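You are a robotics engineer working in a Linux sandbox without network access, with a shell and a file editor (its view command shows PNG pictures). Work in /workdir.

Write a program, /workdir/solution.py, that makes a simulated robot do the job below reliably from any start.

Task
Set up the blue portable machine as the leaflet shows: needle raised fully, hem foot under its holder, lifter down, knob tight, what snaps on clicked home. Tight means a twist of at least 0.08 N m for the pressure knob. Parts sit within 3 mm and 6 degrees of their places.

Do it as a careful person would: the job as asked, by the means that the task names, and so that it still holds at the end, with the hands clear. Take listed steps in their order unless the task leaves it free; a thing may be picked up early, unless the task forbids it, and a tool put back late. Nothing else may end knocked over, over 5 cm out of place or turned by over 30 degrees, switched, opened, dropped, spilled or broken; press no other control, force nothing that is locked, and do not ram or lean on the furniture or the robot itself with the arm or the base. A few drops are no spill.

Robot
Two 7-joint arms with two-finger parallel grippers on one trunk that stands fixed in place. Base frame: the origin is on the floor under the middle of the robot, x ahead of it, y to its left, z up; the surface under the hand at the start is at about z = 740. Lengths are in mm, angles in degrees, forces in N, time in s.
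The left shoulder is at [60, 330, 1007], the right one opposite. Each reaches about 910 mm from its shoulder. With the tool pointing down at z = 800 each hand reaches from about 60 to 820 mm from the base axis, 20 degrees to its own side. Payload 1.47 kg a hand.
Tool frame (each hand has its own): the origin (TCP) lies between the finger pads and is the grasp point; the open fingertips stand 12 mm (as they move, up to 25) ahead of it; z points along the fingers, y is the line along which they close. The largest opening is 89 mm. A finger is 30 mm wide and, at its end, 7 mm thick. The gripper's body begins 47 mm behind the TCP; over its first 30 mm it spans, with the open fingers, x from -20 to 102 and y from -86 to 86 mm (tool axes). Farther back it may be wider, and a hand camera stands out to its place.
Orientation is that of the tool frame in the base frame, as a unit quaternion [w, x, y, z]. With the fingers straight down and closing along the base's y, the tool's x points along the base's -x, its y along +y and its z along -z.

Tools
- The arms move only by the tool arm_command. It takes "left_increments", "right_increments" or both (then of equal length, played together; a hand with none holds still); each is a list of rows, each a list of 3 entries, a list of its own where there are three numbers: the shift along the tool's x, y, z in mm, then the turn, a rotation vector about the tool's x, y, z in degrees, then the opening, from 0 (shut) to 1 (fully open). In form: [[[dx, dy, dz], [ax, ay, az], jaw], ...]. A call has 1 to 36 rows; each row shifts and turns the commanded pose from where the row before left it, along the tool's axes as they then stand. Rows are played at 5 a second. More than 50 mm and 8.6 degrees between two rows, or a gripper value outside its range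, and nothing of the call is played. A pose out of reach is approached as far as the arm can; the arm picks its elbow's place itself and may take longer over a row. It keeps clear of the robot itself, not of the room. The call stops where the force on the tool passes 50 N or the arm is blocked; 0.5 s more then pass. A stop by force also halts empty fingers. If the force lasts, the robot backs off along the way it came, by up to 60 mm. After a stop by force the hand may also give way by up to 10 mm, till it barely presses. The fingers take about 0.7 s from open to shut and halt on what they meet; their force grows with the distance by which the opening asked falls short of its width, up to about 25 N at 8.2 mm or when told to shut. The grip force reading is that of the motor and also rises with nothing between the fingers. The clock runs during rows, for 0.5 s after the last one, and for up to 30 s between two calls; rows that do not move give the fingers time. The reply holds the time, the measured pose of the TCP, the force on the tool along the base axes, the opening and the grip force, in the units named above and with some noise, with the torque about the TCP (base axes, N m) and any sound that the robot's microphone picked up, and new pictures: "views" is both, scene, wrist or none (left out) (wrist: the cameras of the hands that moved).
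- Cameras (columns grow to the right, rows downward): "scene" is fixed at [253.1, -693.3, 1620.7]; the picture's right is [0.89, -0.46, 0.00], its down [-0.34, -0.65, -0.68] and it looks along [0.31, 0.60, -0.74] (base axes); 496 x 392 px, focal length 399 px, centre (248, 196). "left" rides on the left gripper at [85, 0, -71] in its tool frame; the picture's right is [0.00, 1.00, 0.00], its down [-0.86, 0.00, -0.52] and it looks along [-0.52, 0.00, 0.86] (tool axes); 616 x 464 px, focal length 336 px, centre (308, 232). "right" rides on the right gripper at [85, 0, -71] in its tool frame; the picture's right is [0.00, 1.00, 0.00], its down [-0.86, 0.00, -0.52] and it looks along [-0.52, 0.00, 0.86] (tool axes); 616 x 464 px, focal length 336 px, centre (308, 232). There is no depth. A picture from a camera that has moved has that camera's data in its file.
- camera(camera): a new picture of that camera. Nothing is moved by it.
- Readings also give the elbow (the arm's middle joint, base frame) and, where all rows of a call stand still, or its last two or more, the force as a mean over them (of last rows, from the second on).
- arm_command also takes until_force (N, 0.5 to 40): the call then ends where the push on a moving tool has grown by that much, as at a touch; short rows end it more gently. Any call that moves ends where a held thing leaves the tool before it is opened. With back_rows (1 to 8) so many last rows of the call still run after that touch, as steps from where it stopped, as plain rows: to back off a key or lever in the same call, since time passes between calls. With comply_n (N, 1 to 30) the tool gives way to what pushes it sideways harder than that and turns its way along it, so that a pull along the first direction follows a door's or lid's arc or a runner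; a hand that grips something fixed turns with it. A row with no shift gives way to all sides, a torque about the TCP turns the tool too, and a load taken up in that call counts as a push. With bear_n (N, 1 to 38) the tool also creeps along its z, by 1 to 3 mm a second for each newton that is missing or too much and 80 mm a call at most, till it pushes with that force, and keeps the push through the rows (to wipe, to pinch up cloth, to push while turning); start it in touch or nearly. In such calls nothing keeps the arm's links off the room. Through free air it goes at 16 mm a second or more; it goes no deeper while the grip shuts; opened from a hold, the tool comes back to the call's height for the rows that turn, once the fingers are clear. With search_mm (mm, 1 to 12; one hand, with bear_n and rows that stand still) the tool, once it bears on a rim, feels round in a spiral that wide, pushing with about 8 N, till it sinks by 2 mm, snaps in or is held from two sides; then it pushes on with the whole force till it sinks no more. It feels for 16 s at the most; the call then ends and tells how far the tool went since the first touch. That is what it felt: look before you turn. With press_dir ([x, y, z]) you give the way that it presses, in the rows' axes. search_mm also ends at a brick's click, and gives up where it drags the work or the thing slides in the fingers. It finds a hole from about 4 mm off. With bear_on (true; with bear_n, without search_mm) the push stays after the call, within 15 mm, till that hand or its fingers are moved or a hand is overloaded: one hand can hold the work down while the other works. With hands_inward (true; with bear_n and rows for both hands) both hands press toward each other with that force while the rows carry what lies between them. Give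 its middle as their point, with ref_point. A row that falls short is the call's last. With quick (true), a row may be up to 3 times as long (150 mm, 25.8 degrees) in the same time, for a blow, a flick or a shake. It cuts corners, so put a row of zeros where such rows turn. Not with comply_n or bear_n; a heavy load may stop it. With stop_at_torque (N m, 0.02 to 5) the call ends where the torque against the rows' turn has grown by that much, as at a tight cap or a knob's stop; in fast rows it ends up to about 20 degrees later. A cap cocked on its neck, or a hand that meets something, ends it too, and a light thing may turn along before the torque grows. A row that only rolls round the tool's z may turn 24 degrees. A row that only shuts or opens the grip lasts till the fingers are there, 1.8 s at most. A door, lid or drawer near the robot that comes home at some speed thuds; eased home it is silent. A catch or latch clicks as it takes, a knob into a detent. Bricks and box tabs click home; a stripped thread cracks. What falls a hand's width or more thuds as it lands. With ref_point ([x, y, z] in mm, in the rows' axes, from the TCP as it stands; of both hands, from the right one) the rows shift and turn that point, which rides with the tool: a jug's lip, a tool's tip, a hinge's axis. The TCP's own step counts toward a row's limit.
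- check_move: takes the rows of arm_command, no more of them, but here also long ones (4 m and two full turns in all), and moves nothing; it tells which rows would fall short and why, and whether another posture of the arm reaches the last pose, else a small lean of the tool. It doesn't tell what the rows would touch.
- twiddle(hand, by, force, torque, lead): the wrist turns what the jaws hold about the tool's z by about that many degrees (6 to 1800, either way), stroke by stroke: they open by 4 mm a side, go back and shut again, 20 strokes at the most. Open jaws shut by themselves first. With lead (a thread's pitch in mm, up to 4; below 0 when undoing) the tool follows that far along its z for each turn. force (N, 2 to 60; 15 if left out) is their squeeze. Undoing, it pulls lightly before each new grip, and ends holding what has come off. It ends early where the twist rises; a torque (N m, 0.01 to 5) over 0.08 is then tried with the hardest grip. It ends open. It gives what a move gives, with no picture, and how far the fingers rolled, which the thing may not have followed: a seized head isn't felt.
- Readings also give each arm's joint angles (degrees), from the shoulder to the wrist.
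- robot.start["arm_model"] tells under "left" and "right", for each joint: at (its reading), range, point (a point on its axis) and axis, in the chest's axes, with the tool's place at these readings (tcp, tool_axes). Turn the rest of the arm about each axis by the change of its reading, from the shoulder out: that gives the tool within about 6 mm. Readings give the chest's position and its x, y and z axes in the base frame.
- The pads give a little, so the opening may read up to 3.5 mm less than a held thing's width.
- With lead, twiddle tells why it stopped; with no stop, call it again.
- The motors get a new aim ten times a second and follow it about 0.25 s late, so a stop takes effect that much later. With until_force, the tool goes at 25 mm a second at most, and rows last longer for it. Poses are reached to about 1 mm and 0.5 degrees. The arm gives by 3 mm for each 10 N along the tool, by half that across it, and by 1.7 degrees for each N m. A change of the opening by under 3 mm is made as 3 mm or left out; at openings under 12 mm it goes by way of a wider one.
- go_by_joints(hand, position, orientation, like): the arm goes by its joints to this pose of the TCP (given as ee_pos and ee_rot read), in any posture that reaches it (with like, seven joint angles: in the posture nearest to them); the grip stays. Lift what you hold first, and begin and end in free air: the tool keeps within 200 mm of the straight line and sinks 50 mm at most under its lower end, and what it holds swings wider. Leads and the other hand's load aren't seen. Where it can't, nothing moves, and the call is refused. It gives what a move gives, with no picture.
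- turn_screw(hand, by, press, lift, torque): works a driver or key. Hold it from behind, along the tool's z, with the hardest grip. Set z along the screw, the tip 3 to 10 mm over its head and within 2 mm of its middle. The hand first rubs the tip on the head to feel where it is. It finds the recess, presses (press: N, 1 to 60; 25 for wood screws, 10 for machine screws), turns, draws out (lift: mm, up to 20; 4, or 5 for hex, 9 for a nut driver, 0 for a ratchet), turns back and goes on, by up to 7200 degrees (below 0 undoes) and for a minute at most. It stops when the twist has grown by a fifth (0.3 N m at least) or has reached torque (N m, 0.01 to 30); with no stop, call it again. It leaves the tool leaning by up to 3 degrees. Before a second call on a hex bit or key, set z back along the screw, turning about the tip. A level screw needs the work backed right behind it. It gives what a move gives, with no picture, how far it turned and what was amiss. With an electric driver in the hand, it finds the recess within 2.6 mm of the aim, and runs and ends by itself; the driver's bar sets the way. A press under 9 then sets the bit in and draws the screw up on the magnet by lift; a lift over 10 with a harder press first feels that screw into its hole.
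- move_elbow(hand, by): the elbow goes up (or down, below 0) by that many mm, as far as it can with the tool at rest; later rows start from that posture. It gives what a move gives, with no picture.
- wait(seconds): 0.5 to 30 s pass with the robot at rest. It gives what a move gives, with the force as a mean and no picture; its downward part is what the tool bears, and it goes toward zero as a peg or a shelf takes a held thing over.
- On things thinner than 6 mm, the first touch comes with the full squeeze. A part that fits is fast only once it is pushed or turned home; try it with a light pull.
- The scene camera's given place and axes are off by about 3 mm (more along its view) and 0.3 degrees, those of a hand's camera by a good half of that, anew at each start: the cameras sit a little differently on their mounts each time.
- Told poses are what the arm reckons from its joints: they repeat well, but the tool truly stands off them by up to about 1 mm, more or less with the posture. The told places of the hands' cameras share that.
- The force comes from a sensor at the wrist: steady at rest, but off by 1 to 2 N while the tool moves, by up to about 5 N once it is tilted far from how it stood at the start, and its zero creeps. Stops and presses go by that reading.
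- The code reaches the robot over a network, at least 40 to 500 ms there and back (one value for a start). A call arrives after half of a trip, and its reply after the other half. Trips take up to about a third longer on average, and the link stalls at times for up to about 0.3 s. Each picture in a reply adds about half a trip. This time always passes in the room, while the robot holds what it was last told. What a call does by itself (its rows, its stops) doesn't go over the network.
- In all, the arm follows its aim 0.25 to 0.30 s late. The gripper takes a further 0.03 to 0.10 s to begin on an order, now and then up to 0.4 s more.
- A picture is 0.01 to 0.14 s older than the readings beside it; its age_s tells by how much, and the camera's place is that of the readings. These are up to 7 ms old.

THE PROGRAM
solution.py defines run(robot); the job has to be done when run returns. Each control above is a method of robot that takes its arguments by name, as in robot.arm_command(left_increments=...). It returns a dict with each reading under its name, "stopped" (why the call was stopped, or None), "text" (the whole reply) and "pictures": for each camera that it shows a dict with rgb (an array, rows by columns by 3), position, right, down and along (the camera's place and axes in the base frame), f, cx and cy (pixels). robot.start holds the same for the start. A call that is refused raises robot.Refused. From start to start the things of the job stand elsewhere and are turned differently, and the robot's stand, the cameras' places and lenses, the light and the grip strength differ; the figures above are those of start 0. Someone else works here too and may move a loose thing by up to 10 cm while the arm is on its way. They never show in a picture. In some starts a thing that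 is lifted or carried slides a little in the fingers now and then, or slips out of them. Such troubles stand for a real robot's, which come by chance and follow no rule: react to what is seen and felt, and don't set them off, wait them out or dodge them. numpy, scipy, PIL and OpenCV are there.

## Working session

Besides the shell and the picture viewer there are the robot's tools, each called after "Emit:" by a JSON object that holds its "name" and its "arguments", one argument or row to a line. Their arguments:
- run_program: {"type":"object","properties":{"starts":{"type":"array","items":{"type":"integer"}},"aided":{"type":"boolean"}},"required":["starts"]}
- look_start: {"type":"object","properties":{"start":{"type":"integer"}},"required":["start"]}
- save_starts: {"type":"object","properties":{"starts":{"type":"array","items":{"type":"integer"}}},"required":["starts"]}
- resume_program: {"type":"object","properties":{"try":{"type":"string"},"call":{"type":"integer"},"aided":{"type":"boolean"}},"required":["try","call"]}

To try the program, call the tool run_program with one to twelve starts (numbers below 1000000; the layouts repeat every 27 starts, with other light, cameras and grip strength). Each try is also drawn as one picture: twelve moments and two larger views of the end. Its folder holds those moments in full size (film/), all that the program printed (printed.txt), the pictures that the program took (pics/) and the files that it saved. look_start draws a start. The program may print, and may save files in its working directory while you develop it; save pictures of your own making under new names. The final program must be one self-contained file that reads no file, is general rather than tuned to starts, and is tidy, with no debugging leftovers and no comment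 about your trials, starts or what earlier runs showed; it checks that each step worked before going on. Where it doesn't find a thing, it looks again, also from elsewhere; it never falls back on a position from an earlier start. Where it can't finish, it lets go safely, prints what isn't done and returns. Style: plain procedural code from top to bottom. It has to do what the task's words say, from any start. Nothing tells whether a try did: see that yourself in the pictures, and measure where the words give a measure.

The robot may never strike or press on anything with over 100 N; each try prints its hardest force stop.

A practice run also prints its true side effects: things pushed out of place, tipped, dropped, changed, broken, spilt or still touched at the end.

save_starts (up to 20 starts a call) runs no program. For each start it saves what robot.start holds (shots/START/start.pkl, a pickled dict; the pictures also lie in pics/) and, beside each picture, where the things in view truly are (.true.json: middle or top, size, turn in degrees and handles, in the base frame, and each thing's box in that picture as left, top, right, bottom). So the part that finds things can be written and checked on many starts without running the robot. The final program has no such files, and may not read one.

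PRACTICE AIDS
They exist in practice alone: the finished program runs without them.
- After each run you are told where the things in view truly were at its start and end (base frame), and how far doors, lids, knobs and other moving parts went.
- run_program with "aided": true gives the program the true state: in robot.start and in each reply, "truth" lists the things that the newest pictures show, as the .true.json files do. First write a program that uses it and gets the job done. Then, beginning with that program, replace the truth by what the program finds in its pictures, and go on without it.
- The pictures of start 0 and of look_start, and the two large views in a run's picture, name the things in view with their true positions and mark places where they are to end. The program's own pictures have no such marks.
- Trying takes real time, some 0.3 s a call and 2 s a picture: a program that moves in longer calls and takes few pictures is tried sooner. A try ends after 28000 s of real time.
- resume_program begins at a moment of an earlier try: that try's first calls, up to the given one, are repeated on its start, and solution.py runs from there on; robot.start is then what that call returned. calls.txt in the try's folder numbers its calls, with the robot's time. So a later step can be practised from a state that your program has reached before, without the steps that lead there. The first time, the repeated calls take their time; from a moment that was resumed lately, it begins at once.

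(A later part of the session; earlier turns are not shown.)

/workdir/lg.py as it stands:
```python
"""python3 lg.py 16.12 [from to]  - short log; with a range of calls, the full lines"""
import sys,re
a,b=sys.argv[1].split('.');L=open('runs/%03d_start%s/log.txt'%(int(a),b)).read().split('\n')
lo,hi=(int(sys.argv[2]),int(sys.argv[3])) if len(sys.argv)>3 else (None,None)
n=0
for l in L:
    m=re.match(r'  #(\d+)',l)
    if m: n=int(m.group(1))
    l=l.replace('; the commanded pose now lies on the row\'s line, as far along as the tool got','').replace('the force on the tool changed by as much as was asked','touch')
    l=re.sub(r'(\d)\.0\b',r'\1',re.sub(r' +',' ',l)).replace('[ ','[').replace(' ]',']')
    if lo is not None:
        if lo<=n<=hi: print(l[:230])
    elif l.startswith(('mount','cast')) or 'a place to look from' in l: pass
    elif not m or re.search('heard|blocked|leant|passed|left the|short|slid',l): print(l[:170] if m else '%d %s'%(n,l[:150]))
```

```bash
cd /workdir; cat src/k_place.py
```

```text
# ---------------------------------------------------------------- putting parts in place

def seat_way(step, T):
    """The poses from which the tool looks at a seat, stands over it, and is at it."""
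    above = shifted(T, step['rise'] * Z)
    return [shifted(above, step['up'] * Z - step['back'] * ahead(T)), above, T]


def seat_options(step, hand, grip):
    seat, options = S['machine'] @ step['seat'] @ flat(0, step['slide'], 0), []
    straight = bearing(hand, seat[:3, 3]) - yaw_of(seat)
    for yaw in straight + np.arange(-60, 61, 10) if step['free'] else [0]:
        T = seat @ flat(0, 0, 0, yaw) @ grip['G']
        way = seat_way(step, T) + [swung(T, seat[:3, 3], Z, a) for a in step['swings']]
        options.append(dict(hand=hand, way=way, width=grip['width'] + 7, yaw=yaw, cost=0.4 * abs(yaw - straight) * step['free']))
    return options


def line_up(hand, step):
    """Bring the held part near its seat and measure both in one picture; gives the part's pose when it is there."""
    plan = begin_at(seat_options(step, hand, S[hand]['held']), 'the place of the ' + step['name'], False)
    find_marks(measure_held(hand, look(hand)), step['seat'][:3, 3])
    step.update(plan=plan, grip=S[hand]['held']['grip'], clicks=S['clicks'])
    return S['machine'] @ step['seat'] @ flat(0, step['slide'], 0, plan['yaw'])


def height_over(hand, P):
    """How high the held part is over the pose P."""
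    return (here(hand) @ inv(S[hand]['held']['G']))[2, 3] - P[2, 3]


def push_home(hand, T, direction, force):
    """Push along a direction with this force, going no farther beyond T than the arm gives under it."""
    feel(hand, shifted(here(hand), ((T[:3, 3] - here(hand)[:3, 3]) @ direction + 3 + 0.5 * force) * direction), force, step=1.5)


def gauge(hand, step, P):
    """Learn by touch how low the held part hangs, by standing it on the machine's top before its seat P."""
    held, start = S[hand]['held'], here(hand)
    spot = shifted(P, (TOP - step['seat'][2, 3]) * Z - 21 * S['machine'][:3, 0])
    T = spot @ held['G']
    go(hand, shifted(T, (start[2, 3] - T[2, 3]) * Z))
    if feel(hand, shifted(T, -(sunk(held) + 2) * Z), 3, step=2):
        held['G'] = shifted(held['G'], height_over(hand, spot) * Z)
    go(hand, shifted(spot @ held['G'], step['rise'] * Z), shifted(P @ held['G'], step['rise'] * Z), step=8)


def silent(step):
    """Whether a part that snaps on has not done so yet."""
    return step['snaps'] and S['clicks'] == step['clicks']


def put_on(hand, step):
    """Lower the held part to its seat, feeling for the way in if it lands on a rim; push it home and leave it there."""
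    P, held = line_up(hand, step), S[hand]['held']
    go(hand, shifted(P @ held['G'], step['rise'] * Z), rest=1)
    measure_held(hand, look(hand))
    if step['topples'] and (sunk(held) > 2.5 or S['setbacks']):
        gauge(hand, step, P)
    T = P @ held['G']
    go(hand, shifted(T, step['rise'] * Z), step=8)
    if not feel(hand, shifted(T, (step['entry'] + 3) * Z), 6):
        settle(hand, shifted(T, (step['entry'] + 3) * Z))
    S['placed'] = [(step['kind'], step['seat'] @ flat(0, step['slide'], 0))]
    for tries_left in (2, 1, 0):
        feel(hand, shifted(here(hand), (-step['past'] - sunk(held) - height_over(hand, P)) * Z), 6)
        if height_over(hand, P) < step['stuck'] or (step['snaps'] and not silent(step)):
            break
        if not tries_left:
            raise Trouble('the %s does not go in' % step['name'])
        feel_round(hand)
    for k, force in enumerate(step['push']):
        if not k or silent(step):
            push_home(hand, shifted(T, -sunk(held) * Z), -Z, force)
    if step['topples'] and silent(step):
        raise Trouble('the %s does not click' % step['name'])
    let_go(hand, step['rise'] - height_over(hand, P) + sunk(held))
    go(hand, seat_way(step, T)[0])


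def look_at_seat(step):
    """Gives the hand that left a part at its seat, and its picture of that place."""
    hand = step['plan']['hand']
    options = [o for o in seat_options(step, hand, step['grip']) if abs(o['yaw'] - step['plan']['yaw']) < 6]
    begin_at(options, 'the place of the ' + step['name'], False)
    if S[hand]['jaw'] < step['grip']['width']:
        jaws(hand, WIDEST)
    return hand, masked(look(hand), S['machine'], BODY[:int(step['seat'][2, 3] < 100)])


def inspect(step):
    """Look at a part that was left at its seat; gives the hand that did, and the part's pose in the seat's frame."""
    kind, high = step['kind'], min(step['stuck'], 11)
    spread = (1, 1.5, 2, 1, 1, 0.01 if kind in ROUND else 3)
    guesses = {(0, 0), (0, high / 2), (0, high), (step['slide'] / 2, 0), (step['slide'], 0)}
    for last_look in (False, True):
        hand, pic = look_at_seat(step)
        seat = S['machine'] @ step['seat']
        fits = [fit_part([pic], PARTS[kind], seat @ flat(0, y, z), spread, (6, 4, 2.5, 1.5)) for y, z in guesses]
        Q, share = max(fits, key=lambda fit: fit[1] - 0.02 * abs(fit[0][2, 3] - seat[2, 3]))
        if share > 0.4:
            break
        if last_look:
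            S['placed'] = []
            raise Trouble('the %s does not show in its place' % step['name'])
        find_machine()
    if apart(seat, Q) > 1.5:
        with contextlib.suppress(Moved):
            find_marks(masked(pic, Q, PARTS[kind]['boxes']), step['seat'][:3, 3])
    S['placed'] = [(kind, inv(S['machine']) @ Q)]
    return hand, inv(S['machine'] @ step['seat']) @ Q


def note_fitted(step, D):
    """Accept a part whose pose in its seat's frame is D, if that is near enough."""
    if np.linalg.norm(D[:2, 3]) > 2.8 or not -3 < D[2, 3] < 4.2 or (step['kind'] not in ROUND and abs(yaw_of(D)) > 5):
        raise Moved('the %s is not quite in its place' % step['name'])
    S['fitted'].append((step['kind'], step['seat'] @ flat(D[0, 3], D[1, 3], 0)))
    S['placed'] = []


def press_on(hand, step, force):
    """Press with the fingertips on the part at its seat; gives how high over its seat they found it."""
    gap, height = step['press']
    way = seat_way(step, corner_at(at(S['machine'] @ step['seat'], (0, 0, height - 1)), here(hand)[:3, :3], gap))
    S[hand]['jaw'], S[hand]['way'] = gap, way
    go(hand, way[0], way[1], step=12)
    feel(hand, way[2], 5, step=5)
    push_home(hand, way[2], -Z, force)
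    high = here(hand)[2, 3] - way[2][2, 3] - 1
    go(hand, way[1], step=8)
    S[hand]['jaw'] = step['grip']['width'] + 7
    go(hand, seat_way(step, S['machine'] @ step['seat'] @ flat(0, 0, 0, step['plan']['yaw']) @ step['grip']['G'])[0])
    return high


def see_home(step):
    """Check a part at its seat, and press on it if it seems to stand high or has not clicked as it should."""
    hand, D = inspect(step)
    for force in (28, 36):
        if step['press'] and (silent(step) or D[2, 3] > 3) and np.linalg.norm(D[:2, 3]) < 4:
            high = press_on(hand, step, force if step['snaps'] else 10)
            hand, D = inspect(step)
            D[2, 3] = min(D[2, 3], high)
    if silent(step):
        raise Trouble('the %s does not click' % step['name'])
    note_fitted(step, D)


def wrench(hand):
    """Force and torque on the tool, in its own axes."""
    return np.array([S[hand]['force'], S[hand]['torque']]) @ here(hand)[:3, :3]


def twist_on(hand, centre, idle):
    """The twist about the upright through centre that resists a clockwise turn; idle is the wrench of the open hand."""
    force, torque = (wrench(hand) - idle) @ here(hand)[:3, :3].T
    return (torque + np.cross(here(hand)[:3, 3] - centre, force) / 1000)[2]


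def tighten(step):
    """Turn the knob on its stud, stroke by stroke, till two strokes in a row find it tight."""
    hand, D = inspect(step)
    half, width = step['swings'][0], step['grip']['width']
    P = S['machine'] @ step['seat'] @ flat(0, 0, 0, step['plan']['yaw'])
    middle, centre, high = P @ step['grip']['G'], P[:3, 3], np.clip(D[2, 3], 2, 8)
    way, angle, tight = seat_way(step, middle), 0, 0

    def arc_to(end):
        return [shifted(swung(middle, centre, Z, a), high * Z) for a in np.linspace(angle, end, int(abs(end - angle) / 8) + 2)[1:]]

    S[hand]['jaw'] = width + 8
    go(hand, way[1], step=12)
    if feel(hand, shifted(middle, high * Z), 6):
        raise Trouble('the fingers met something on their way to the knob')
    for _ in range(45):
        go(hand, *arc_to(half), degrees=8.5, rest=2)
        angle, idle = half, wrench(hand)
        if abs(jaws(hand, 0) - width) > 4:
            raise Trouble('the knob is not between the fingers')
        held_back = glide(hand, *arc_to(-half), degrees=8.5, stop_at_torque=0.13)['stopped']
        for _ in range(5 if held_back else 0):
            glide(hand, swung(here(hand), centre, Z, -2), rest=3)
            if twist_on(hand, centre, idle) > 0.15:
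                break
        tight = tight + 1 if held_back and twist_on(hand, centre, idle) > 0.12 else 0
        angle = wrap(yaw_of(here(hand) @ inv(middle)))
        high = max(2, high - (half - angle) / 450)
        jaws(hand, width + 8)
        if tight == 2:
            break
    lift(hand, step['rise'] - high, step=8)
    go(hand, way[1], way[0])
    if tight < 2:
        raise Trouble('the knob does not get tight')
    note_fitted(step, inspect(step)[1])


def push_along(step):
    """Push the extension along its rail with the side of the left fingers till it is flush with the bed."""
    _, D = inspect(step)
    for force in (5, 8):
        if D[1, 3] < 1.5:
            break
        M, options = S['machine'], []
        side, left = at(M @ step['seat'], (10, 28.5, 16)), M[:3, 1]
        for lean in (0, 15, 30):
            for tilt in (20, 30, 40):
                T = corner_at(side, M[:3, :3] @ turn(X, -tilt) @ aim(0, lean), 0)
                clear = shifted(T, (D[1, 3] + 20) * left)
                options.append(dict(hand='left', way=[shifted(clear, 70 * Z), clear], T=T, width=0, cost=lean + abs(tilt - 30)))
        plan = begin_at(options, 'the side of the extension', False)
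        jaws('left', 0)
        go('left', plan['way'][1], step=12)
        feel('left', plan['T'], force, step=2)
        go('left', *plan['way'][::-1], step=12)
        _, D = inspect(step)
    note_fitted(step, D)


def before_holder(hand, step, G):
    """Go to where the tool waits before the holder."""
    seat = S['machine'] @ step['seat']
    S[hand]['way'] = [here(hand), shifted(seat @ G, 7 * Z - 32 * seat[:3, 0])]
    go(hand, S[hand]['way'][1], rest=1)


def reach_under(hand, T):
    """Slide the fingers along the needle plate to T, under the machine's head; at a touch, come back a little and get into line."""
    forward = S['machine'][:3, 0]
    go(hand, shifted(T, -12 * forward), step=8, rest=2)
    if feel(hand, T, 3, step=1.5):
        short = (T[:3, 3] - here(hand)[:3, 3]) @ forward
        if short > 3.5:
            raise Trouble('something is in the way under the holder')
        T = shifted(T, -(short + 0.7) * forward)
        glide(hand, T, rest=1)
    settle(hand, T, forward)


def slip_under(hand, step):
    """Slide the foot under its holder, toe to the front and heel raised so that the fingers clear the thumb screw, and leave it there."""
    line_up(hand, step)
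    held, forward = S[hand]['held'], S['machine'][:3, 0]
    before_holder(hand, step, held['G'])
    find_marks(measure_held(hand, look(hand)), step['seat'][:3, 3])
    fingertips = at(held['G'], (-15, 0, tip_depth(held['width'])))
    S['placed'] = [('foot', step['seat'])]
    reach_under(hand, S['machine'] @ step['seat'] @ pose((-0.2, 0, max(2.4, 1.8 - fingertips[2])), turn(Y, -7)) @ held['G'])
    jaws(hand, held['width'] + 5)
    S[hand]['held'] = None
    go(hand, shifted(here(hand), 3 * Z - 3 * forward), shifted(here(hand), 4 * Z - 15 * forward), S[hand]['way'][1], step=5)
    go(hand, S[hand]['way'][0])


def foot_offset(pic, seat):
    """The foot's pose in its seat's frame, sought on a grid by its outline, its two dark bars and its tone, warmer than the plate's."""
    plate = at(seat, [(x, y, 0) for x in range(6, 17, 2) for y in (-24, -20, -16, 16, 20, 24)])
    warm = np.clip((pic['tone'][..., 0] - np.median(sample(pic['tone'], project(pic, plate))[:, 0])) / 0.05, 0, 1)
    rim = outline([(x, y, 1.2) for x, y in FOOT_OUTLINE], 2)
    inner, core, outer = (rim[:, :3] + s * np.cross(Z, rim[:, 3:]) for s in (0.9, 2.5, -1.2))
    shifts = np.array([(x, y, 0) for x in np.arange(-14, 10.1, 0.5) for y in np.arange(-9, 9.1, 0.5)])
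    moves, found = (shifts @ seat[:3, :3].T)[:, None], []
    for yaw in range(-30, 31, 2):
        P = seat @ flat(0, 0, 0, yaw)
        inside, outside = (sample(warm, project(pic, at(P, p) + moves)).mean(1) for p in (np.vstack([inner, core]), outer))
        bar, before, behind = (sample(pic['tone'], project(pic, at(P, FOOT_BARS + d * X) + moves))[..., 2] for d in (0, -1.8, 1.8))
        score = edge_support(pic, placed(P, PARTS['foot']['edges']) + np.dstack([moves, 0 * moves]), 0.7)
        score += inside - outside + 0.4 * np.tanh((before + behind) / 2 - bar).mean(1) - 0.004 * abs(yaw)
        found.append((score.max(), (inside - outside)[score.argmax()], flat(*shifts[score.argmax()], yaw)))
    _, contrast, D = max(found, key=lambda f: f[0])
    if contrast < 0.39:
        S['placed'] = []
        raise Trouble('the foot does not show in its place')
    return D


def drag_foot(hand, step, D, shift):
    """Bear with the shut fingertips on the front of the foot, which lies at D, clear of the needle, and draw it along by shift."""
    seat = S['machine'] @ step['seat']
    G = corner_at(at(D, (min(-9, -10.5 - D[0, 3]), 0.5, 0)), aim(0, 78), 0)
    S[hand]['jaw'] = 0
    before_holder(hand, step, G)
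    reach_under(hand, shifted(seat @ G, 7.5 * Z))
    feel(hand, shifted(here(hand), -8.5 * Z), 3, step=1.5)
    T = here(hand)
    glide(hand, T, T, shifted(T, seat[:3, :3] @ (shift + 0.4 * unit(shift))), step=3, rest=2, bear_n=3, press_dir=(-Z @ T[:3, :3]).tolist())
    glide(hand, shifted(here(hand), 9 * Z), step=3, rest=1)
    go(hand, shifted(here(hand), -15 * seat[:3, 0]), S[hand]['way'][0], step=10)


def push_foot(hand, step, D):
    """Find the bed by touch before the foot, which lies short of its seat at D, and push it on by its toe with the shut fingertips."""
    seat = S['machine'] @ step['seat']
    G, forward = corner_at(vec(-19.5, D[1, 3] - 0.6, 0), aim(0, 75), 0), seat[:3, 0]
    start = shifted(seat @ G, (D[0, 3] - 4) * forward)
    S[hand]['jaw'] = 0
    before_holder(hand, step, G)
    go(hand, shifted(start, 7 * Z), step=8, rest=1)
    feel(hand, shifted(start, -3 * Z), 3, step=1.5)
    T = shifted(seat @ G, (here(hand)[2, 3] + 1.8 - start[2, 3]) * Z)
    glide(hand, shifted(T, (D[0, 3] - 4) * forward), rest=1)
    feel(hand, T, 4, step=1.5)
    go(hand, shifted(here(hand), 5 * Z - 10 * forward), S[hand]['way'][0], step=10)


def set_straight(step):
    """Check the foot under its holder and move it to its place while it lies off; if that does not help, draw it out to take it anew."""
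    for tries_left in range(5, -1, -1):
        hand, pic = look_at_seat(step)
        find_marks(masked(pic, S['machine'] @ step['seat'], [(-24, 24, -11, 11, 0, 5)]), step['seat'][:3, 3], 0.25)
        D = foot_offset(pic, S['machine'] @ step['seat'])
        if abs(yaw_of(D)) > 7:
            break
        if abs(D[0, 3] + 0.2) < 1.9 and abs(D[1, 3]) < 1.2:
            return note_fitted(step, flat(*D[:3, 3]))
        if tries_left and abs(D[1, 3]) < 1.2 and D[0, 3] < 0:
            push_foot(hand, step, D)
        elif tries_left:
            drag_foot(hand, step, D, -vec(max(0, D[0, 3]), D[1, 3], 0))
    drag_foot(hand, step, D, -(46 + D[0, 3]) * X)
    S.update(placed=[], lost=BED * Z)
    raise Trouble('the foot lay askew under its holder')
```

```bash
cd /workdir; for s in runs/03[0-9]_* runs/04[0-9]_*; do f=$s/log.txt; [ -f $f ] || continue; awk -v s=$s '/^=====/{step=$0} /held thing left the tool/&&/^  #/{print s, step, "|", substr($0,1,50)} /has left the fingers/{print s, step, "| LEFT"}' $f; done | sed 's/cpu [0-9]*//; s/=====//; s/runs.//' | cut -c1-150; echo; for r in 030 031 032 033 034 035 036 037 038 039 040 041 042 043 044 045 046 047; do echo $r $(ls -d runs/${r}_* | wc -l) $(grep -l "fit hem foot" runs/${r}_*/log.txt | wc -l) $(grep -l "fit bobbin case" runs/${r}_*/log.txt | wc -l); done
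```

```text
030_start4  fit hook cover call 93 t 128  |   #114 t158 l [298.1 187.6 854.8] F [-0.1 -0.1 -0.
032_start13  fit hem foot call 744 t 1424  |   #839 t1580 l [553.  118.2 905.8] F [2.1 0.4 2. ]
032_start14  fit hook cover call 88 t 117  |   #109 t149 l [ 467.4  146.5 1028.8] F [-1.6 -0.3 
032_start8  fit hem foot call 738 t 1198  |   #757 t1227 r [507.8 305.7 838.9] F [ 0.  -1.  -1
033_start9  fit hook cover call 102 t 150  |   #126 t191 l [572.5 114.8 857.6] F [-0.6  0.3 -0.
034_start27  fit left felt call 625 t 1092  |   #649 t1132 r [ 563.8 -109.8 1140.9] F [ 0.2 -0.1
034_start31  fit hem foot call 817 t 1467  |   #854 t1529 r [563.5  36.7 849.3] F [-0.5 -0.6  1
034_start33  fit hem foot call 804 t 1204  |   #823 t1230 r [471.6 312.5 780.4] F [-0.4 -0.3  1
034_start5  fit hook cover call 100 t 162  |   #122 t200 l [499.  329.6 979. ] F [ 0.1 -0.4 -0.
035_start31  |   #33 t61 r [501.9 290.5 780. ] F [-1.4 -0.6  2. ]
035_start31  |   #91 t139 r [494.5 287.6 778.9] F [-0.9 -0.5  1.4
035_start31  |   #92 t140 r [494.3 287.4 786.3] F [-1.7 -0.1  1.2
036_start31  fit hem foot call 42 t 83  |   #144 t259 r [444.4 -30.2 864.3] F [-1.7 -0.1 -1.
043_start47  fit hook cover call 16 t 27  |   #62 t166 l [779.3  52.3 771.2] F [-4.6 -0.9 -4.2
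044_start20  fit hook cover call 15 t 30  |   #43 t108 l [282.3 112.8 896.4] F [-2.  -1.1  0.7
045_start49  fit left spool post call 427 t 759  |   #466 t817 r [ 642.2   63.8 1042.9] F [-0.2  1.5 
046_start40  fit bobbin case call 24 t 57  |   #42 t92 l [563.8  94.2 863.2] F [ 0.1 -0.7  0.1]
046_start41  fit bed extension call 150 t 205  |   #179 t258 l [445.1  64.5 830.5] F [-0.3  0.8  0.
046_start41  fit bed extension call 150 t 205  | LEFT
046_start46  fit hem foot call 707 t 1044  |   #835 t1213 r [536.6 101.8 956.5] F [-0.6 -0.1 -0
047_start73  fit hem foot call 726 t 1165  |   #747 t1201 l [416.9 112.7 839.5] F [-0.3 -0.5 -0
047_start73  fit hem foot call 726 t 1165  |   #776 t1252 l [ 511.5  204.8 1080.9] F [ 0.1 -2.5
047_start73  fit hem foot call 726 t 1165  |   #871 t1406 l [430.6  96.5 934.3] F [-0.2  0.1 -0

030 4 4 4
031 1 1 0
032 12 6 12
033 10 8 10
034 10 9 10
035 2 0 0
036 5 5 0
037 6 6 0
038 6 6 0
039 6 6 0
040 6 6 0
041 4 4 0
042 10 9 10
043 2 0 0
044 6 0 0
045 10 8 10
046 10 10 10
047 10 8 10
```

```bash
cd /workdir; cat src/b_arm.py; cat src/a_base.py | sed -n 1,84p
```

```text
# ---------------------------------------------------------------- the arms' geometry

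LOW = vec(-175, -116, -175, -3, -175, -95, -175)
HIGH = vec(175, 118, 175, 181, 175, 178, 175)
SHOULDER = {'left': vec(60, 330, 1007), 'right': vec(60, -330, 1007)}
SENSE = {'left': vec(-1, 1, -1, 1, -1, 1, -1), 'right': np.ones(7)}
UPPER, FORE, PALM = vec(52.5, 0, 293), vec(-77.5, 0, 342.5), vec(-76, 0, 246.8)
FLIP = np.diag([-1.0, -1.0, 1.0])
WIDEST = 88.7
FOREARM = np.array([(0, 0, 58), (0, 55, 46), (60, 62, 38), (115, 40, 42), (160, 10, 54), (220, 0, 60), (290, 0, 78)])
FINGERS, ARM = 14, 10
NEVER = 1000


def spin(axis, angles):
    i, j = (0, 1) if axis == 'z' else (2, 0)
    R = np.zeros(np.shape(angles) + (3, 3)) + np.eye(3)
    R[..., i, i] = R[..., j, j] = np.cos(angles)
    R[..., j, i] = np.sin(angles)
    R[..., i, j] = -np.sin(angles)
    return R


def links(hand, joints):
    """Elbow, wrist, tool and joint axes for rows of joint angles."""
    a = np.radians(np.atleast_2d(joints) * SENSE[hand])
    R, axes, frames = np.eye(3), [], []
    for k, axis in enumerate('zyzyzyz'):
        R = R @ spin(axis, a[:, k])
        frames.append(R)
        axes.append(R[:, :, 2 if axis == 'z' else 1] * SENSE[hand][k])
    elbow = SHOULDER[hand] + frames[2] @ UPPER
    wrist = elbow + frames[3] @ FORE
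    tcp = wrist + frames[5] @ PALM
    pivots = [SHOULDER[hand] + 0 * tcp] * 3 + [elbow, wrist, wrist, tcp]
    return dict(elbow=elbow, wrist=wrist, p=tcp, R=R @ FLIP, axes=np.stack(axes, 1), pivots=np.stack(pivots, 1))


def tool_pose(hand, joints):
    arm = links(hand, joints)
    return pose(arm['p'][0], arm['R'][0])


def postures(hand, T, step=4.0):
    """Rows of joint angles that put the tool at T, one for each angle of the last joint and each branch."""
    last = np.arange(-170, 171, step)
    R6 = T[:3, :3] @ FLIP @ spin('z', -np.radians(last * SENSE[hand][6]))
    span = T[:3, 3] - R6 @ PALM - SHOULDER[hand]
    d = np.linalg.norm(span, axis=1, keepdims=True)
    u, la, lb = span / d, np.linalg.norm(UPPER), np.linalg.norm(FORE)
    out = []
    with np.errstate(invalid='ignore', divide='ignore'):
        a4 = np.arccos((d[:, 0] ** 2 - la ** 2 - lb ** 2) / (2 * la * lb))
        a4 += np.arctan2(UPPER[0], UPPER[2]) - np.arctan2(FORE[0], FORE[2])
        local = (spin('y', -a4) @ UPPER + FORE) / d
        ux, uz = np.sum(u * R6[:, :, 0], 1), np.sum(u * R6[:, :, 2], 1)
        for bend in (1, -1):
            a6 = np.arctan2(-ux, uz) + bend * np.arccos(local[:, 2] / np.hypot(ux, uz))
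            R5 = R6 @ spin('y', -a6)
            v = np.einsum('nij,ni->nj', R5, u) * np.sign(local[:, :1])
            a5 = -np.arctan2(v[:, 1], v[:, 0])
            R3 = R5 @ spin('z', -a5) @ spin('y', -a4)
            for s in (1, -1):
                a1, a3 = np.arctan2(s * R3[:, 1, 2], s * R3[:, 0, 2]), np.arctan2(s * R3[:, 2, 1], -s * R3[:, 2, 0])
                q = np.degrees(np.c_[a1, s * np.arccos(R3[:, 2, 2]), a3, a4, a5, a6]) * SENSE[hand][:6]
                out.append(np.c_[wrap(q), last])
        q = np.vstack(out)
        return q[np.all((q > LOW) & (q < HIGH), 1)]


def between(A, B, step, degrees):
    """Poses along the straight way from A to B, with B and without A."""
    rv = rotvec(A[:3, :3].T @ B[:3, :3])
    d = B[:3, 3] - A[:3, 3]
    n = int(max(np.linalg.norm(d) / step, np.linalg.norm(rv) / degrees)) + 1
    return [shifted(A @ nudge(np.r_[0, 0, 0, rv * k / n]), d * k / n) for k in range(1, n + 1)]


def follow(hand, joints, T):
    """The least change of the joints that takes the tool to a nearby pose, and what it then misses by."""
    for _ in range(3):
        arm = links(hand, joints)
        miss = np.c_[T[:3, 3] - arm['p'], 200 * np.radians(rotvec(T[:3, :3] @ arm['R'].transpose(0, 2, 1)))]
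        J = np.concatenate([np.cross(arm['axes'], arm['p'][:, None] - arm['pivots']), 200 * arm['axes']], 2)
        step = J @ np.linalg.solve(J.transpose(0, 2, 1) @ J + 4 * np.eye(6), miss[..., None])
        joints = joints + np.clip(np.degrees(step[..., 0]), -25, 25)
    return joints, np.linalg.norm(miss, axis=1)


def tip_depth(width):
    """How far the fingertips stand ahead of the tool's origin at this opening."""
    return np.sqrt(55.0 ** 2 - (width / 2 - 8.9) ** 2) - 30.0


def hand_balls(width):
    """The hand as balls (x, y, z, radius) in the tool's frame; the first ones are the fingers."""
    w, tip = width / 2, tip_depth(width)
    half = [(x, w + 4, tip - 4, 4) for x in (-11, 0, 11)]
    half += [(x, w + 6, tip - z, 6) for x in (-9, 9) for z in (14, 26)]
    half += [(x, w + 10, tip - 42, 11) for x in (-7, 7)]
    half += [(0, w + 26, tip - 56, 17), (0, w + 30, tip - 72, 17), (0, 28, -75, 29), (0, 18, -115, 39)]
    balls = [(x, s * y, z, r) for x, y, z, r in half for s in (1, -1)]
    balls += [(-42, y, z, 17) for y in (-18, 18) for z in (-93, -112)]
    return np.array(balls + [(87, 0, -81, 24), (58, 0, -108, 18), (0, 0, -160, 44), (0, 0, -205, 48), (0, 0, -245, 52)])


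def arm_balls(hand, joints, width, load=()):
    """Centres of the balls of hand, load and arm for rows of joint angles, and their radii."""
    arm = links(hand, joints)
    tool = np.vstack([np.reshape(load, (-1, 4)), hand_balls(width)])
    centres = [np.einsum('nij,kj->nki', arm['R'], tool[:, :3]) + arm['p'][:, None]]
    forward, bulge = arm['axes'][:, 4] * SENSE[hand][4], arm['axes'][:, 5] * np.sign(SHOULDER[hand][1])
    centres += [(arm['wrist'] - back * forward + aside * bulge)[:, None] for back, aside, _ in FOREARM] + [arm['elbow'][:, None]]
    return np.concatenate(centres, 1), np.r_[tool[:, 3], FOREARM[:, 2], 92]


def block(T, x0, x1, y0, y1, z0, z1):
    return inv(T @ flat((x0 + x1) / 2, (y0 + y1) / 2, (z0 + z1) / 2)), vec(x1 - x0, y1 - y0, z1 - z0) / 2


def gaps(centres, radii, blocks):
    """Each ball's distance from the nearest block."""
    gap = np.full(centres.shape[:-1], 500.0)
    for back, half in blocks:
        d = np.abs(at(back, centres)) - half
        gap = np.minimum(gap, np.linalg.norm(np.maximum(d, 0), axis=-1) + np.minimum(d.max(-1), 0))
    return gap - radii


def strain(hand, joints):
    """How awkward postures are.

    They are so near the joints' ends, stretched out, folded up, with the wrist straight or by the other shoulder, or the elbow low or aside."""
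    arm = links(hand, joints)
    spare = np.minimum(joints - LOW, HIGH - joints)
    cost = np.sum(np.maximum(0, 25 - spare) ** 2, 1) * 0.2 + NEVER * (spare.min(1) < 3) + 0.15 * np.maximum(0, 20 - np.abs(joints[:, 5])) ** 2
    upper, span = arm['elbow'] - SHOULDER[hand], arm['wrist'] - SHOULDER[hand]
    length = np.linalg.norm(span, axis=1)
    cost += 0.08 * np.maximum(0, length - 610) ** 2 + 0.02 * np.maximum(0, 300 - length) ** 2 + NEVER * ((length > 646) | (length < 205))
    cost += 10 * np.maximum(0, 195 - np.linalg.norm(arm['wrist'] - SHOULDER[other(hand)], axis=1))
    side = np.cross(span, Z)
    cost += 0.15 * np.abs(np.sum(upper * side, 1)) / (np.linalg.norm(side, axis=1) + 1)
    cost += 0.3 * np.maximum(0, 60 - upper[:, 2]) + np.maximum(0, np.abs(joints[:, 0]) - 90)
    return cost + 0.15 * (np.abs(joints[:, 2]) + 0.5 * np.abs(joints[:, 4]))

import contextlib
import heapq

import cv2
import numpy as np
from scipy.spatial.transform import Rotation

X, Y, Z = np.eye(3)
HANDS = ('left', 'right')
TABLE = 740.0
CHANCE = np.random.default_rng(0)
S = {}


class Trouble(Exception):
    """A step did not work out; the text says what was seen or felt."""


class Moved(Trouble):
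    """The machine may have been shifted and has to be found anew."""


# ---------------------------------------------------------------- poses

def vec(*v):
    return np.array(v, float)


def unit(v):
    return np.asarray(v, float) / np.linalg.norm(v)


def turn(axis, deg):
    return Rotation.from_rotvec(unit(axis) * np.radians(deg)).as_matrix()


def pose(p=(0, 0, 0), R=np.eye(3)):
    T = np.eye(4)
    T[:3, :3], T[:3, 3] = R, p
    return T


def flat(x, y, z, yaw=0.0):
    return pose((x, y, z), turn(Z, yaw))


def inv(T):
    return pose(-T[:3, :3].T @ T[:3, 3], T[:3, :3].T)


def at(T, p):
    return np.asarray(p, float) @ T[:3, :3].T + T[:3, 3]


def shifted(T, d):
    return pose(T[:3, 3] + d, T[:3, :3])


def swung(T, point, axis, deg):
    R = turn(axis, deg)
    return pose(point - R @ point, R) @ T


def rotvec(R):
    return np.degrees(Rotation.from_matrix(R).as_rotvec())


def nudge(x):
    """A pose from a shift (mm) and a rotation vector (degrees)."""
    return pose(x[:3], Rotation.from_rotvec(np.radians(x[3:6])).as_matrix())


def yaw_of(T):
    return np.degrees(np.arctan2(T[1, 0], T[0, 0]))


def wrap(deg):
    return (deg + 180) % 360 - 180


def aim(heading, lean, roll=180):
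    """Tool axes: fingers leaning from straight down toward the heading; roll 180 has the camera on top."""
    return turn(Z, heading) @ turn(Y, -lean) @ np.diag([-1.0, 1.0, -1.0]) @ turn(Z, roll)
```

```bash
cd /workdir; for x in "30 4" "32 13" "32 14" "32 8" "33 9" "34 27" "34 31" "34 33" "34 5" "44 20" "45 49" "46 46"; do python3 sm.py $x | grep -E "^--|left the tool|Giving" | cut -c1-700; done; python3 sm.py 50 8 46 | cut -c1-1200
```

```text
-- 4
  hook cover 93 t 128 | 114 stopped (left hand): the held thing left the tool
-- 13
  hem foot 744 t 1424 | 779 something is in the way under the holder | 789 something is in the way under the holder | 801 something is in the way under the holder | 813 something is in the way under the holder | 825 something is in the way under the holder | 837 Giving up: something is in the way under the holder. Not done: hem foot, lifter. | 839  heard: thud | stopped (left hand): the held thing left the tool | 839 While clearing the hands: stopped (left hand): the held thing left the tool
-- 14
  hook cover 88 t 117 | 109  heard: thud | stopped (left hand): the held thing left the tool | 109 stopped (left hand): the held thing left the tool
-- 8
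  hem foot 738 t 1198 | 757 stopped (right hand): the held thing left the tool | 794 regrip | 835 something is in the way under the holder | [0. 1.5 0. 0. 0. 0. ] | [0. 2. 0. 0. 0. 0.] | [0. 2.5 0. 0. 0. 2. ]
  lower_lifter  874 t 1406 | 891 the lifter does not go all the way down | 903 the lifter does not go all the way down | 915 the lifter does not go all the way down | 927 the lifter does not go all the way down | 939 the lifter does not go all the way down | 951 Giving up: the lifter does not go all the way down. Not done: lifter.
-- 9
  hook cover 102 t 150 | 126  heard: thud | stopped (left hand): the held thing left the tool | 126 stopped (left hand): the held thing left the tool | 206 the hook cover is not to be seen | 286 the hook cover is not to be seen | 366 the hook cover is not to be seen | 448 the hook cover is not to be seen | 532 the hook cover is not to be seen | 611 the hook cover is not to be seen | 694 the hook cover is not to be seen | 778 Giving up: the hook cover is not to be seen. Not done: hook cover, bed extension, empty bobbin, pressure knob,
-- 27
  left felt 625 t 1092 | 649  heard: thud | stopped (right hand): the held thing left the tool | 649 stopped (right hand): the held thing left the tool
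-- 31
  hem foot 817 t 1467 | 843 moved [4.1 0. 1.7 -0. -6. -0. ] 0.89 | 846 moved [7.9 0. -15.9 0. -16. 0. ] 0.87 | 854 something is in the way under the holder | 946 the hem foot is not to be seen | 1035 the hem foot is not to be seen | 1124 the hem foot is not to be seen | 1212 the hem foot is not to be seen | 1302 the hem foot is not to be seen | 1393 the hem foot is not to be seen | 1481 the hem foot is not to be seen | 1571 Giving up: the hem foot is not to be seen. Not done: hem foot, lifter.
-- 33
-- 5
  hook cover 100 t 162 | 122 stopped (left hand): the held thing left the tool | 173 the hook cover is not quite in its place | 175 the hook cover is not quite in its place | 177 the hook cover is not quite in its place | 179 the hook cover is not quite in its place | 181 the hook cover is not quite in its place | 183 the hook cover is not quite in its place | 185 the hook cover is not quite in its place | 187 Giving up: the hook cover is not quite in its place. Not done: hook cover, bed extension, empty bobbin, pressu
-- 20
  hook cover 15 t 30 | 0 noroute | 41 moved [-6.5 0. 0.2 -0.6 -0. 0.2] 0.91 | 43  heard: thud | stopped (left hand): the held thing left the tool | 43 regrip | 43 stopped (left hand): the held thing left the tool | 75 the hook cover is not where it was seen | 82 the hook cover is not where it was seen | 86 the hook cover is not where it was seen | 102 the jaws did not shut on the hook cover | 106 the hook cover lies otherwise than it seemed | 110 the hook cover is not where it was seen | 114 the hook cover lies otherwise than it seemed | 118 Not done: hook cover the hook cover is not where it was seen
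-- 49
  left spool post 427 t 759 | 468 stopped in row 3 (right hand): the held thing left the tool
-- 46
  hem foot 707 t 1044 | 728 regrip | 750 regrip | 774 regrip | 797 the hem foot cannot be gripped as it has to be | 804 regrip | 835  travel heard: thud | stopped (right hand): the held thing left the tool | 835 regrip | 835 stopped (right hand): the held thing left the tool | 899 no arm reaches the hem foot | 979 no arm reaches the hem foot | 1073 no arm reaches the hem foot | 1154 no arm reaches the hem foot | 1228 no arm reaches the hem foot | 1314 no arm reaches the hem foot | 1401 Giving up: no arm reaches the hem foot. Not done: hem foot, lifter.
-- 8
  wave hem foot 18 t 37 | 40  travel heard: thud | stopped (right hand): the held thing left the tool | 40 stopped (right hand): the held thing left the tool | 71 regrip | 129  travel heard: thud | stopped (right hand): the held thing left the tool | 129 stopped (right hand): the held thing left the tool | 159 regrip | 216 regrip
  wave hem foot 222 t 370 | 294 regrip
  wave hem foot 300 t 496 | 377 regrip
-- 46
  wave hem foot 19 t 36 | 39 regrip | 70 stopped (left hand): the held thing left the tool | 88 the fingers met something on their way to the hem foot | 99 the fingers met something on their way to the hem foot | 110 the fingers met something on their way to the hem foot | 121 the fingers met something on their way to the hem foot | 132 the fingers met something on their way to the hem foot | 143 the fingers met something on their way to the hem foot | 154 the fingers met something on their way to the hem foot | 165 Traceback (most recent call last):
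```

```bash
cd /workdir; cat tmp/t22.py; python3 lg.py 50.73 440 470 | cut -c1-200; python3 tmp/t22.py 1 50.73:26 50.73:27; ls runs/050_start73 | head -30
```

```text
exec(open('tmp/footpics.py').read())
import sys
ims=[]
for a in sys.argv[2:]:
    r,k=a.split(':'); p=pic(r,int(k)); ims.append(show(p,[],r=None,s=float(sys.argv[1]),text=a))
sheet(ims,3)
 #440 t715 l [447.8 96.6 847.1] F [-0.1 0.1 -1.3] tz 0.02 w 10.5 travel 
 #441 t716 l [450.3 -19.9 900.5] F [0.2 -0.1 -1.2] tz 0.03 w 10.5 
 #442 t717 l [448.4 96.7 848.2] F [0. -0.1 -0.8] tz 0.01 w 10.5 travel 
 #443 t719 l [430. 200.1 849.8] F [0. -0.6 -0.9] tz 0.01 w 10.5 
 #444 t720 l [447.6 96.6 847.4] F [0.1 -0.1 -1.2] tz 0.03 w 10.5 travel 
 #445 t721 l [450.3 -20.6 899.9] F [0.3 0.3 -1.2] tz 0.02 w 10.5 
 #446 t723 l [449.8 81.1 852.] F [0.2 0.3 -1.6] tz 0.02 w 0 travel stopped (left hand): the held thing left the tool
WAVE end after 55 s w 0
!! Trying again: stopped (left hand): the held thing left the tool; the commanded pose is now the measured one
 #447 t724 l [450.3 81.6 892.5] F [0.2 -0.1 -1.] tz 0.02 w 0 travel 
 #448 t726 l [402.5 -94.8 893.9] F [0.1 -0.4 -0.7] tz 0.06 w 0 
 #449 t729 l [415. 72.2 935.2] F [0. -0.2 -0.8] tz 0.02 w 0 
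 #450 t730 l [414.9 71.8 935.2] F [0.1 -0.1 -0.8] tz 0.02 w 88.8 
begin_at a place to look from 0.2s ('left', 'cost 86', 'head 15 lean 31', [44, -12, 2, 142, -41, 42, 90])
 #451 t731 l [414.9 71.8 935.2] F [0. -0.2 -0.8] tz 0.02 w 88.8 
 #452 P26 picture left w 88.8
notice 5.2s bobbin(468,300,745|0 1.00 red) bobbin(411,319,744|0 1.00 ) extension(456,-61,741|10 0.96) knob(512,269,743|0 0.66)
 #453 t739 l [440. 313.3 1130.1] F [0.2 -0.1 -1.] tz 0.04 w 88.8 travel 
 #454 t742 r [368.4 56.6 975.6] F [0. -0.8 0.4] tz 0.00 w 19.5 travel 
 #455 t745 r [367.9 58.3 975.6] F [0. -0.9 0.3] tz 0.01 w 88.8 
begin_at a place to look from 0.1s ('right', 'cost 87', 'head 15 lean 31', [45, -9, 12, 134, -33, 36, 66])
 #456 t746 r [367.9 58.3 975.5] F [0.2 -0.8 0.4] tz -0.00 w 88.8 
 #457 P27 picture right w 88.8
notice 4.7s bobbin(468,300,744|0 1.00 red) extension(457,-62,740|10 0.96) knob(512,269,743|0 0.66)
 #458 t753 r [440. -313.5 1130.3] F [0.2 -1.1 0.1] tz -0.00 w 88.8 travel 
 #459 t756 l [534.1 114.4 887.8] F [-0.1 0. -0.7] tz 0.04 w 88.8 travel 
begin_at a place to look from 0.1s ('left', 'cost 90', 'head -14 lean 51', [35, 12, -0, 150, 28, -35, -10])
 #460 t756 l [534.1 114.3 887.9] F [0. 0. -0.7] tz 0.04 w 88.8 
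 #461 P28 picture left w 88.8
notice 2.7s 
 #462 t761 l [451.4 151.8 928.] F [0.2 -0.1 -0.8] tz 0.04 w 88.8 travel 
 #463 t763 l [605.2 192.1 917.3] F [0.1 0. -0.6] tz 0.06 w 88.8 
 #464 t764 l [605.1 191.8 877.] F [-0.4 0. -1.] tz 0.05 w 88.8 
begin_at a place to look from 0.2s ('left', 'cost 117', 'head -59 lean 31', [15, 15, -6, 121, 49, 34, -90])
 #465 t765 l [605. 191.4 877.4] F [-0.1 0. -0.7] tz 0.05 w 88.8 
 #466 P29 picture left w 88.8
notice 2.5s 
 #467 t770 l [517.8 213.8 917.9] F [-0.1 -0.5 -0.3] tz 0.05 w 88.8 travel 
 OTHER POSTURE [14, -5, -7, 138, 44, 35, -86] [27, -3, 11, 101, -26, 65, 60] [20, -4, 17, 101, -26, 65, 60]
 #468 t774 l [533.7 70. 1142.5] F [-0.3 -0.1 -0.8] tz 0.03 w 88.8 
 #469 t775 l [612.9 26. 1102.5] F [0.4 0. -0.6] tz 0.02 w 88.8 
begin_at a place to look from 0.3s ('left', 'cost 89', 'head 15 lean 31', [28, 15, 10, 85, -30, 64, 62])
 #470 t776 l [612.8 26.3 1102.5] F [-0.1 0. -0.6] tz 0.02 w 88.8 
calls.txt
dbg_005_loc.jpg
dbg_006_loc.jpg
dbg_007_held.jpg
dbg_008_loc.jpg
dbg_009_loc.jpg
dbg_011_loc.jpg
dbg_012_loc.jpg
dbg_013_held.jpg
dbg_015_loc.jpg
dbg_016_loc.jpg
dbg_017_held.jpg
dbg_018_held.jpg
dbg_019_held.jpg
dbg_020_loc.jpg
dbg_021_loc.jpg
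dbg_022_held.jpg
dbg_023_held.jpg
dbg_024_loc.jpg
dbg_025_loc.jpg
film
film.png
log.txt
pics
printed.txt
solution.py
state_0018.pkl
state_0310.pkl
state_0389.pkl
```

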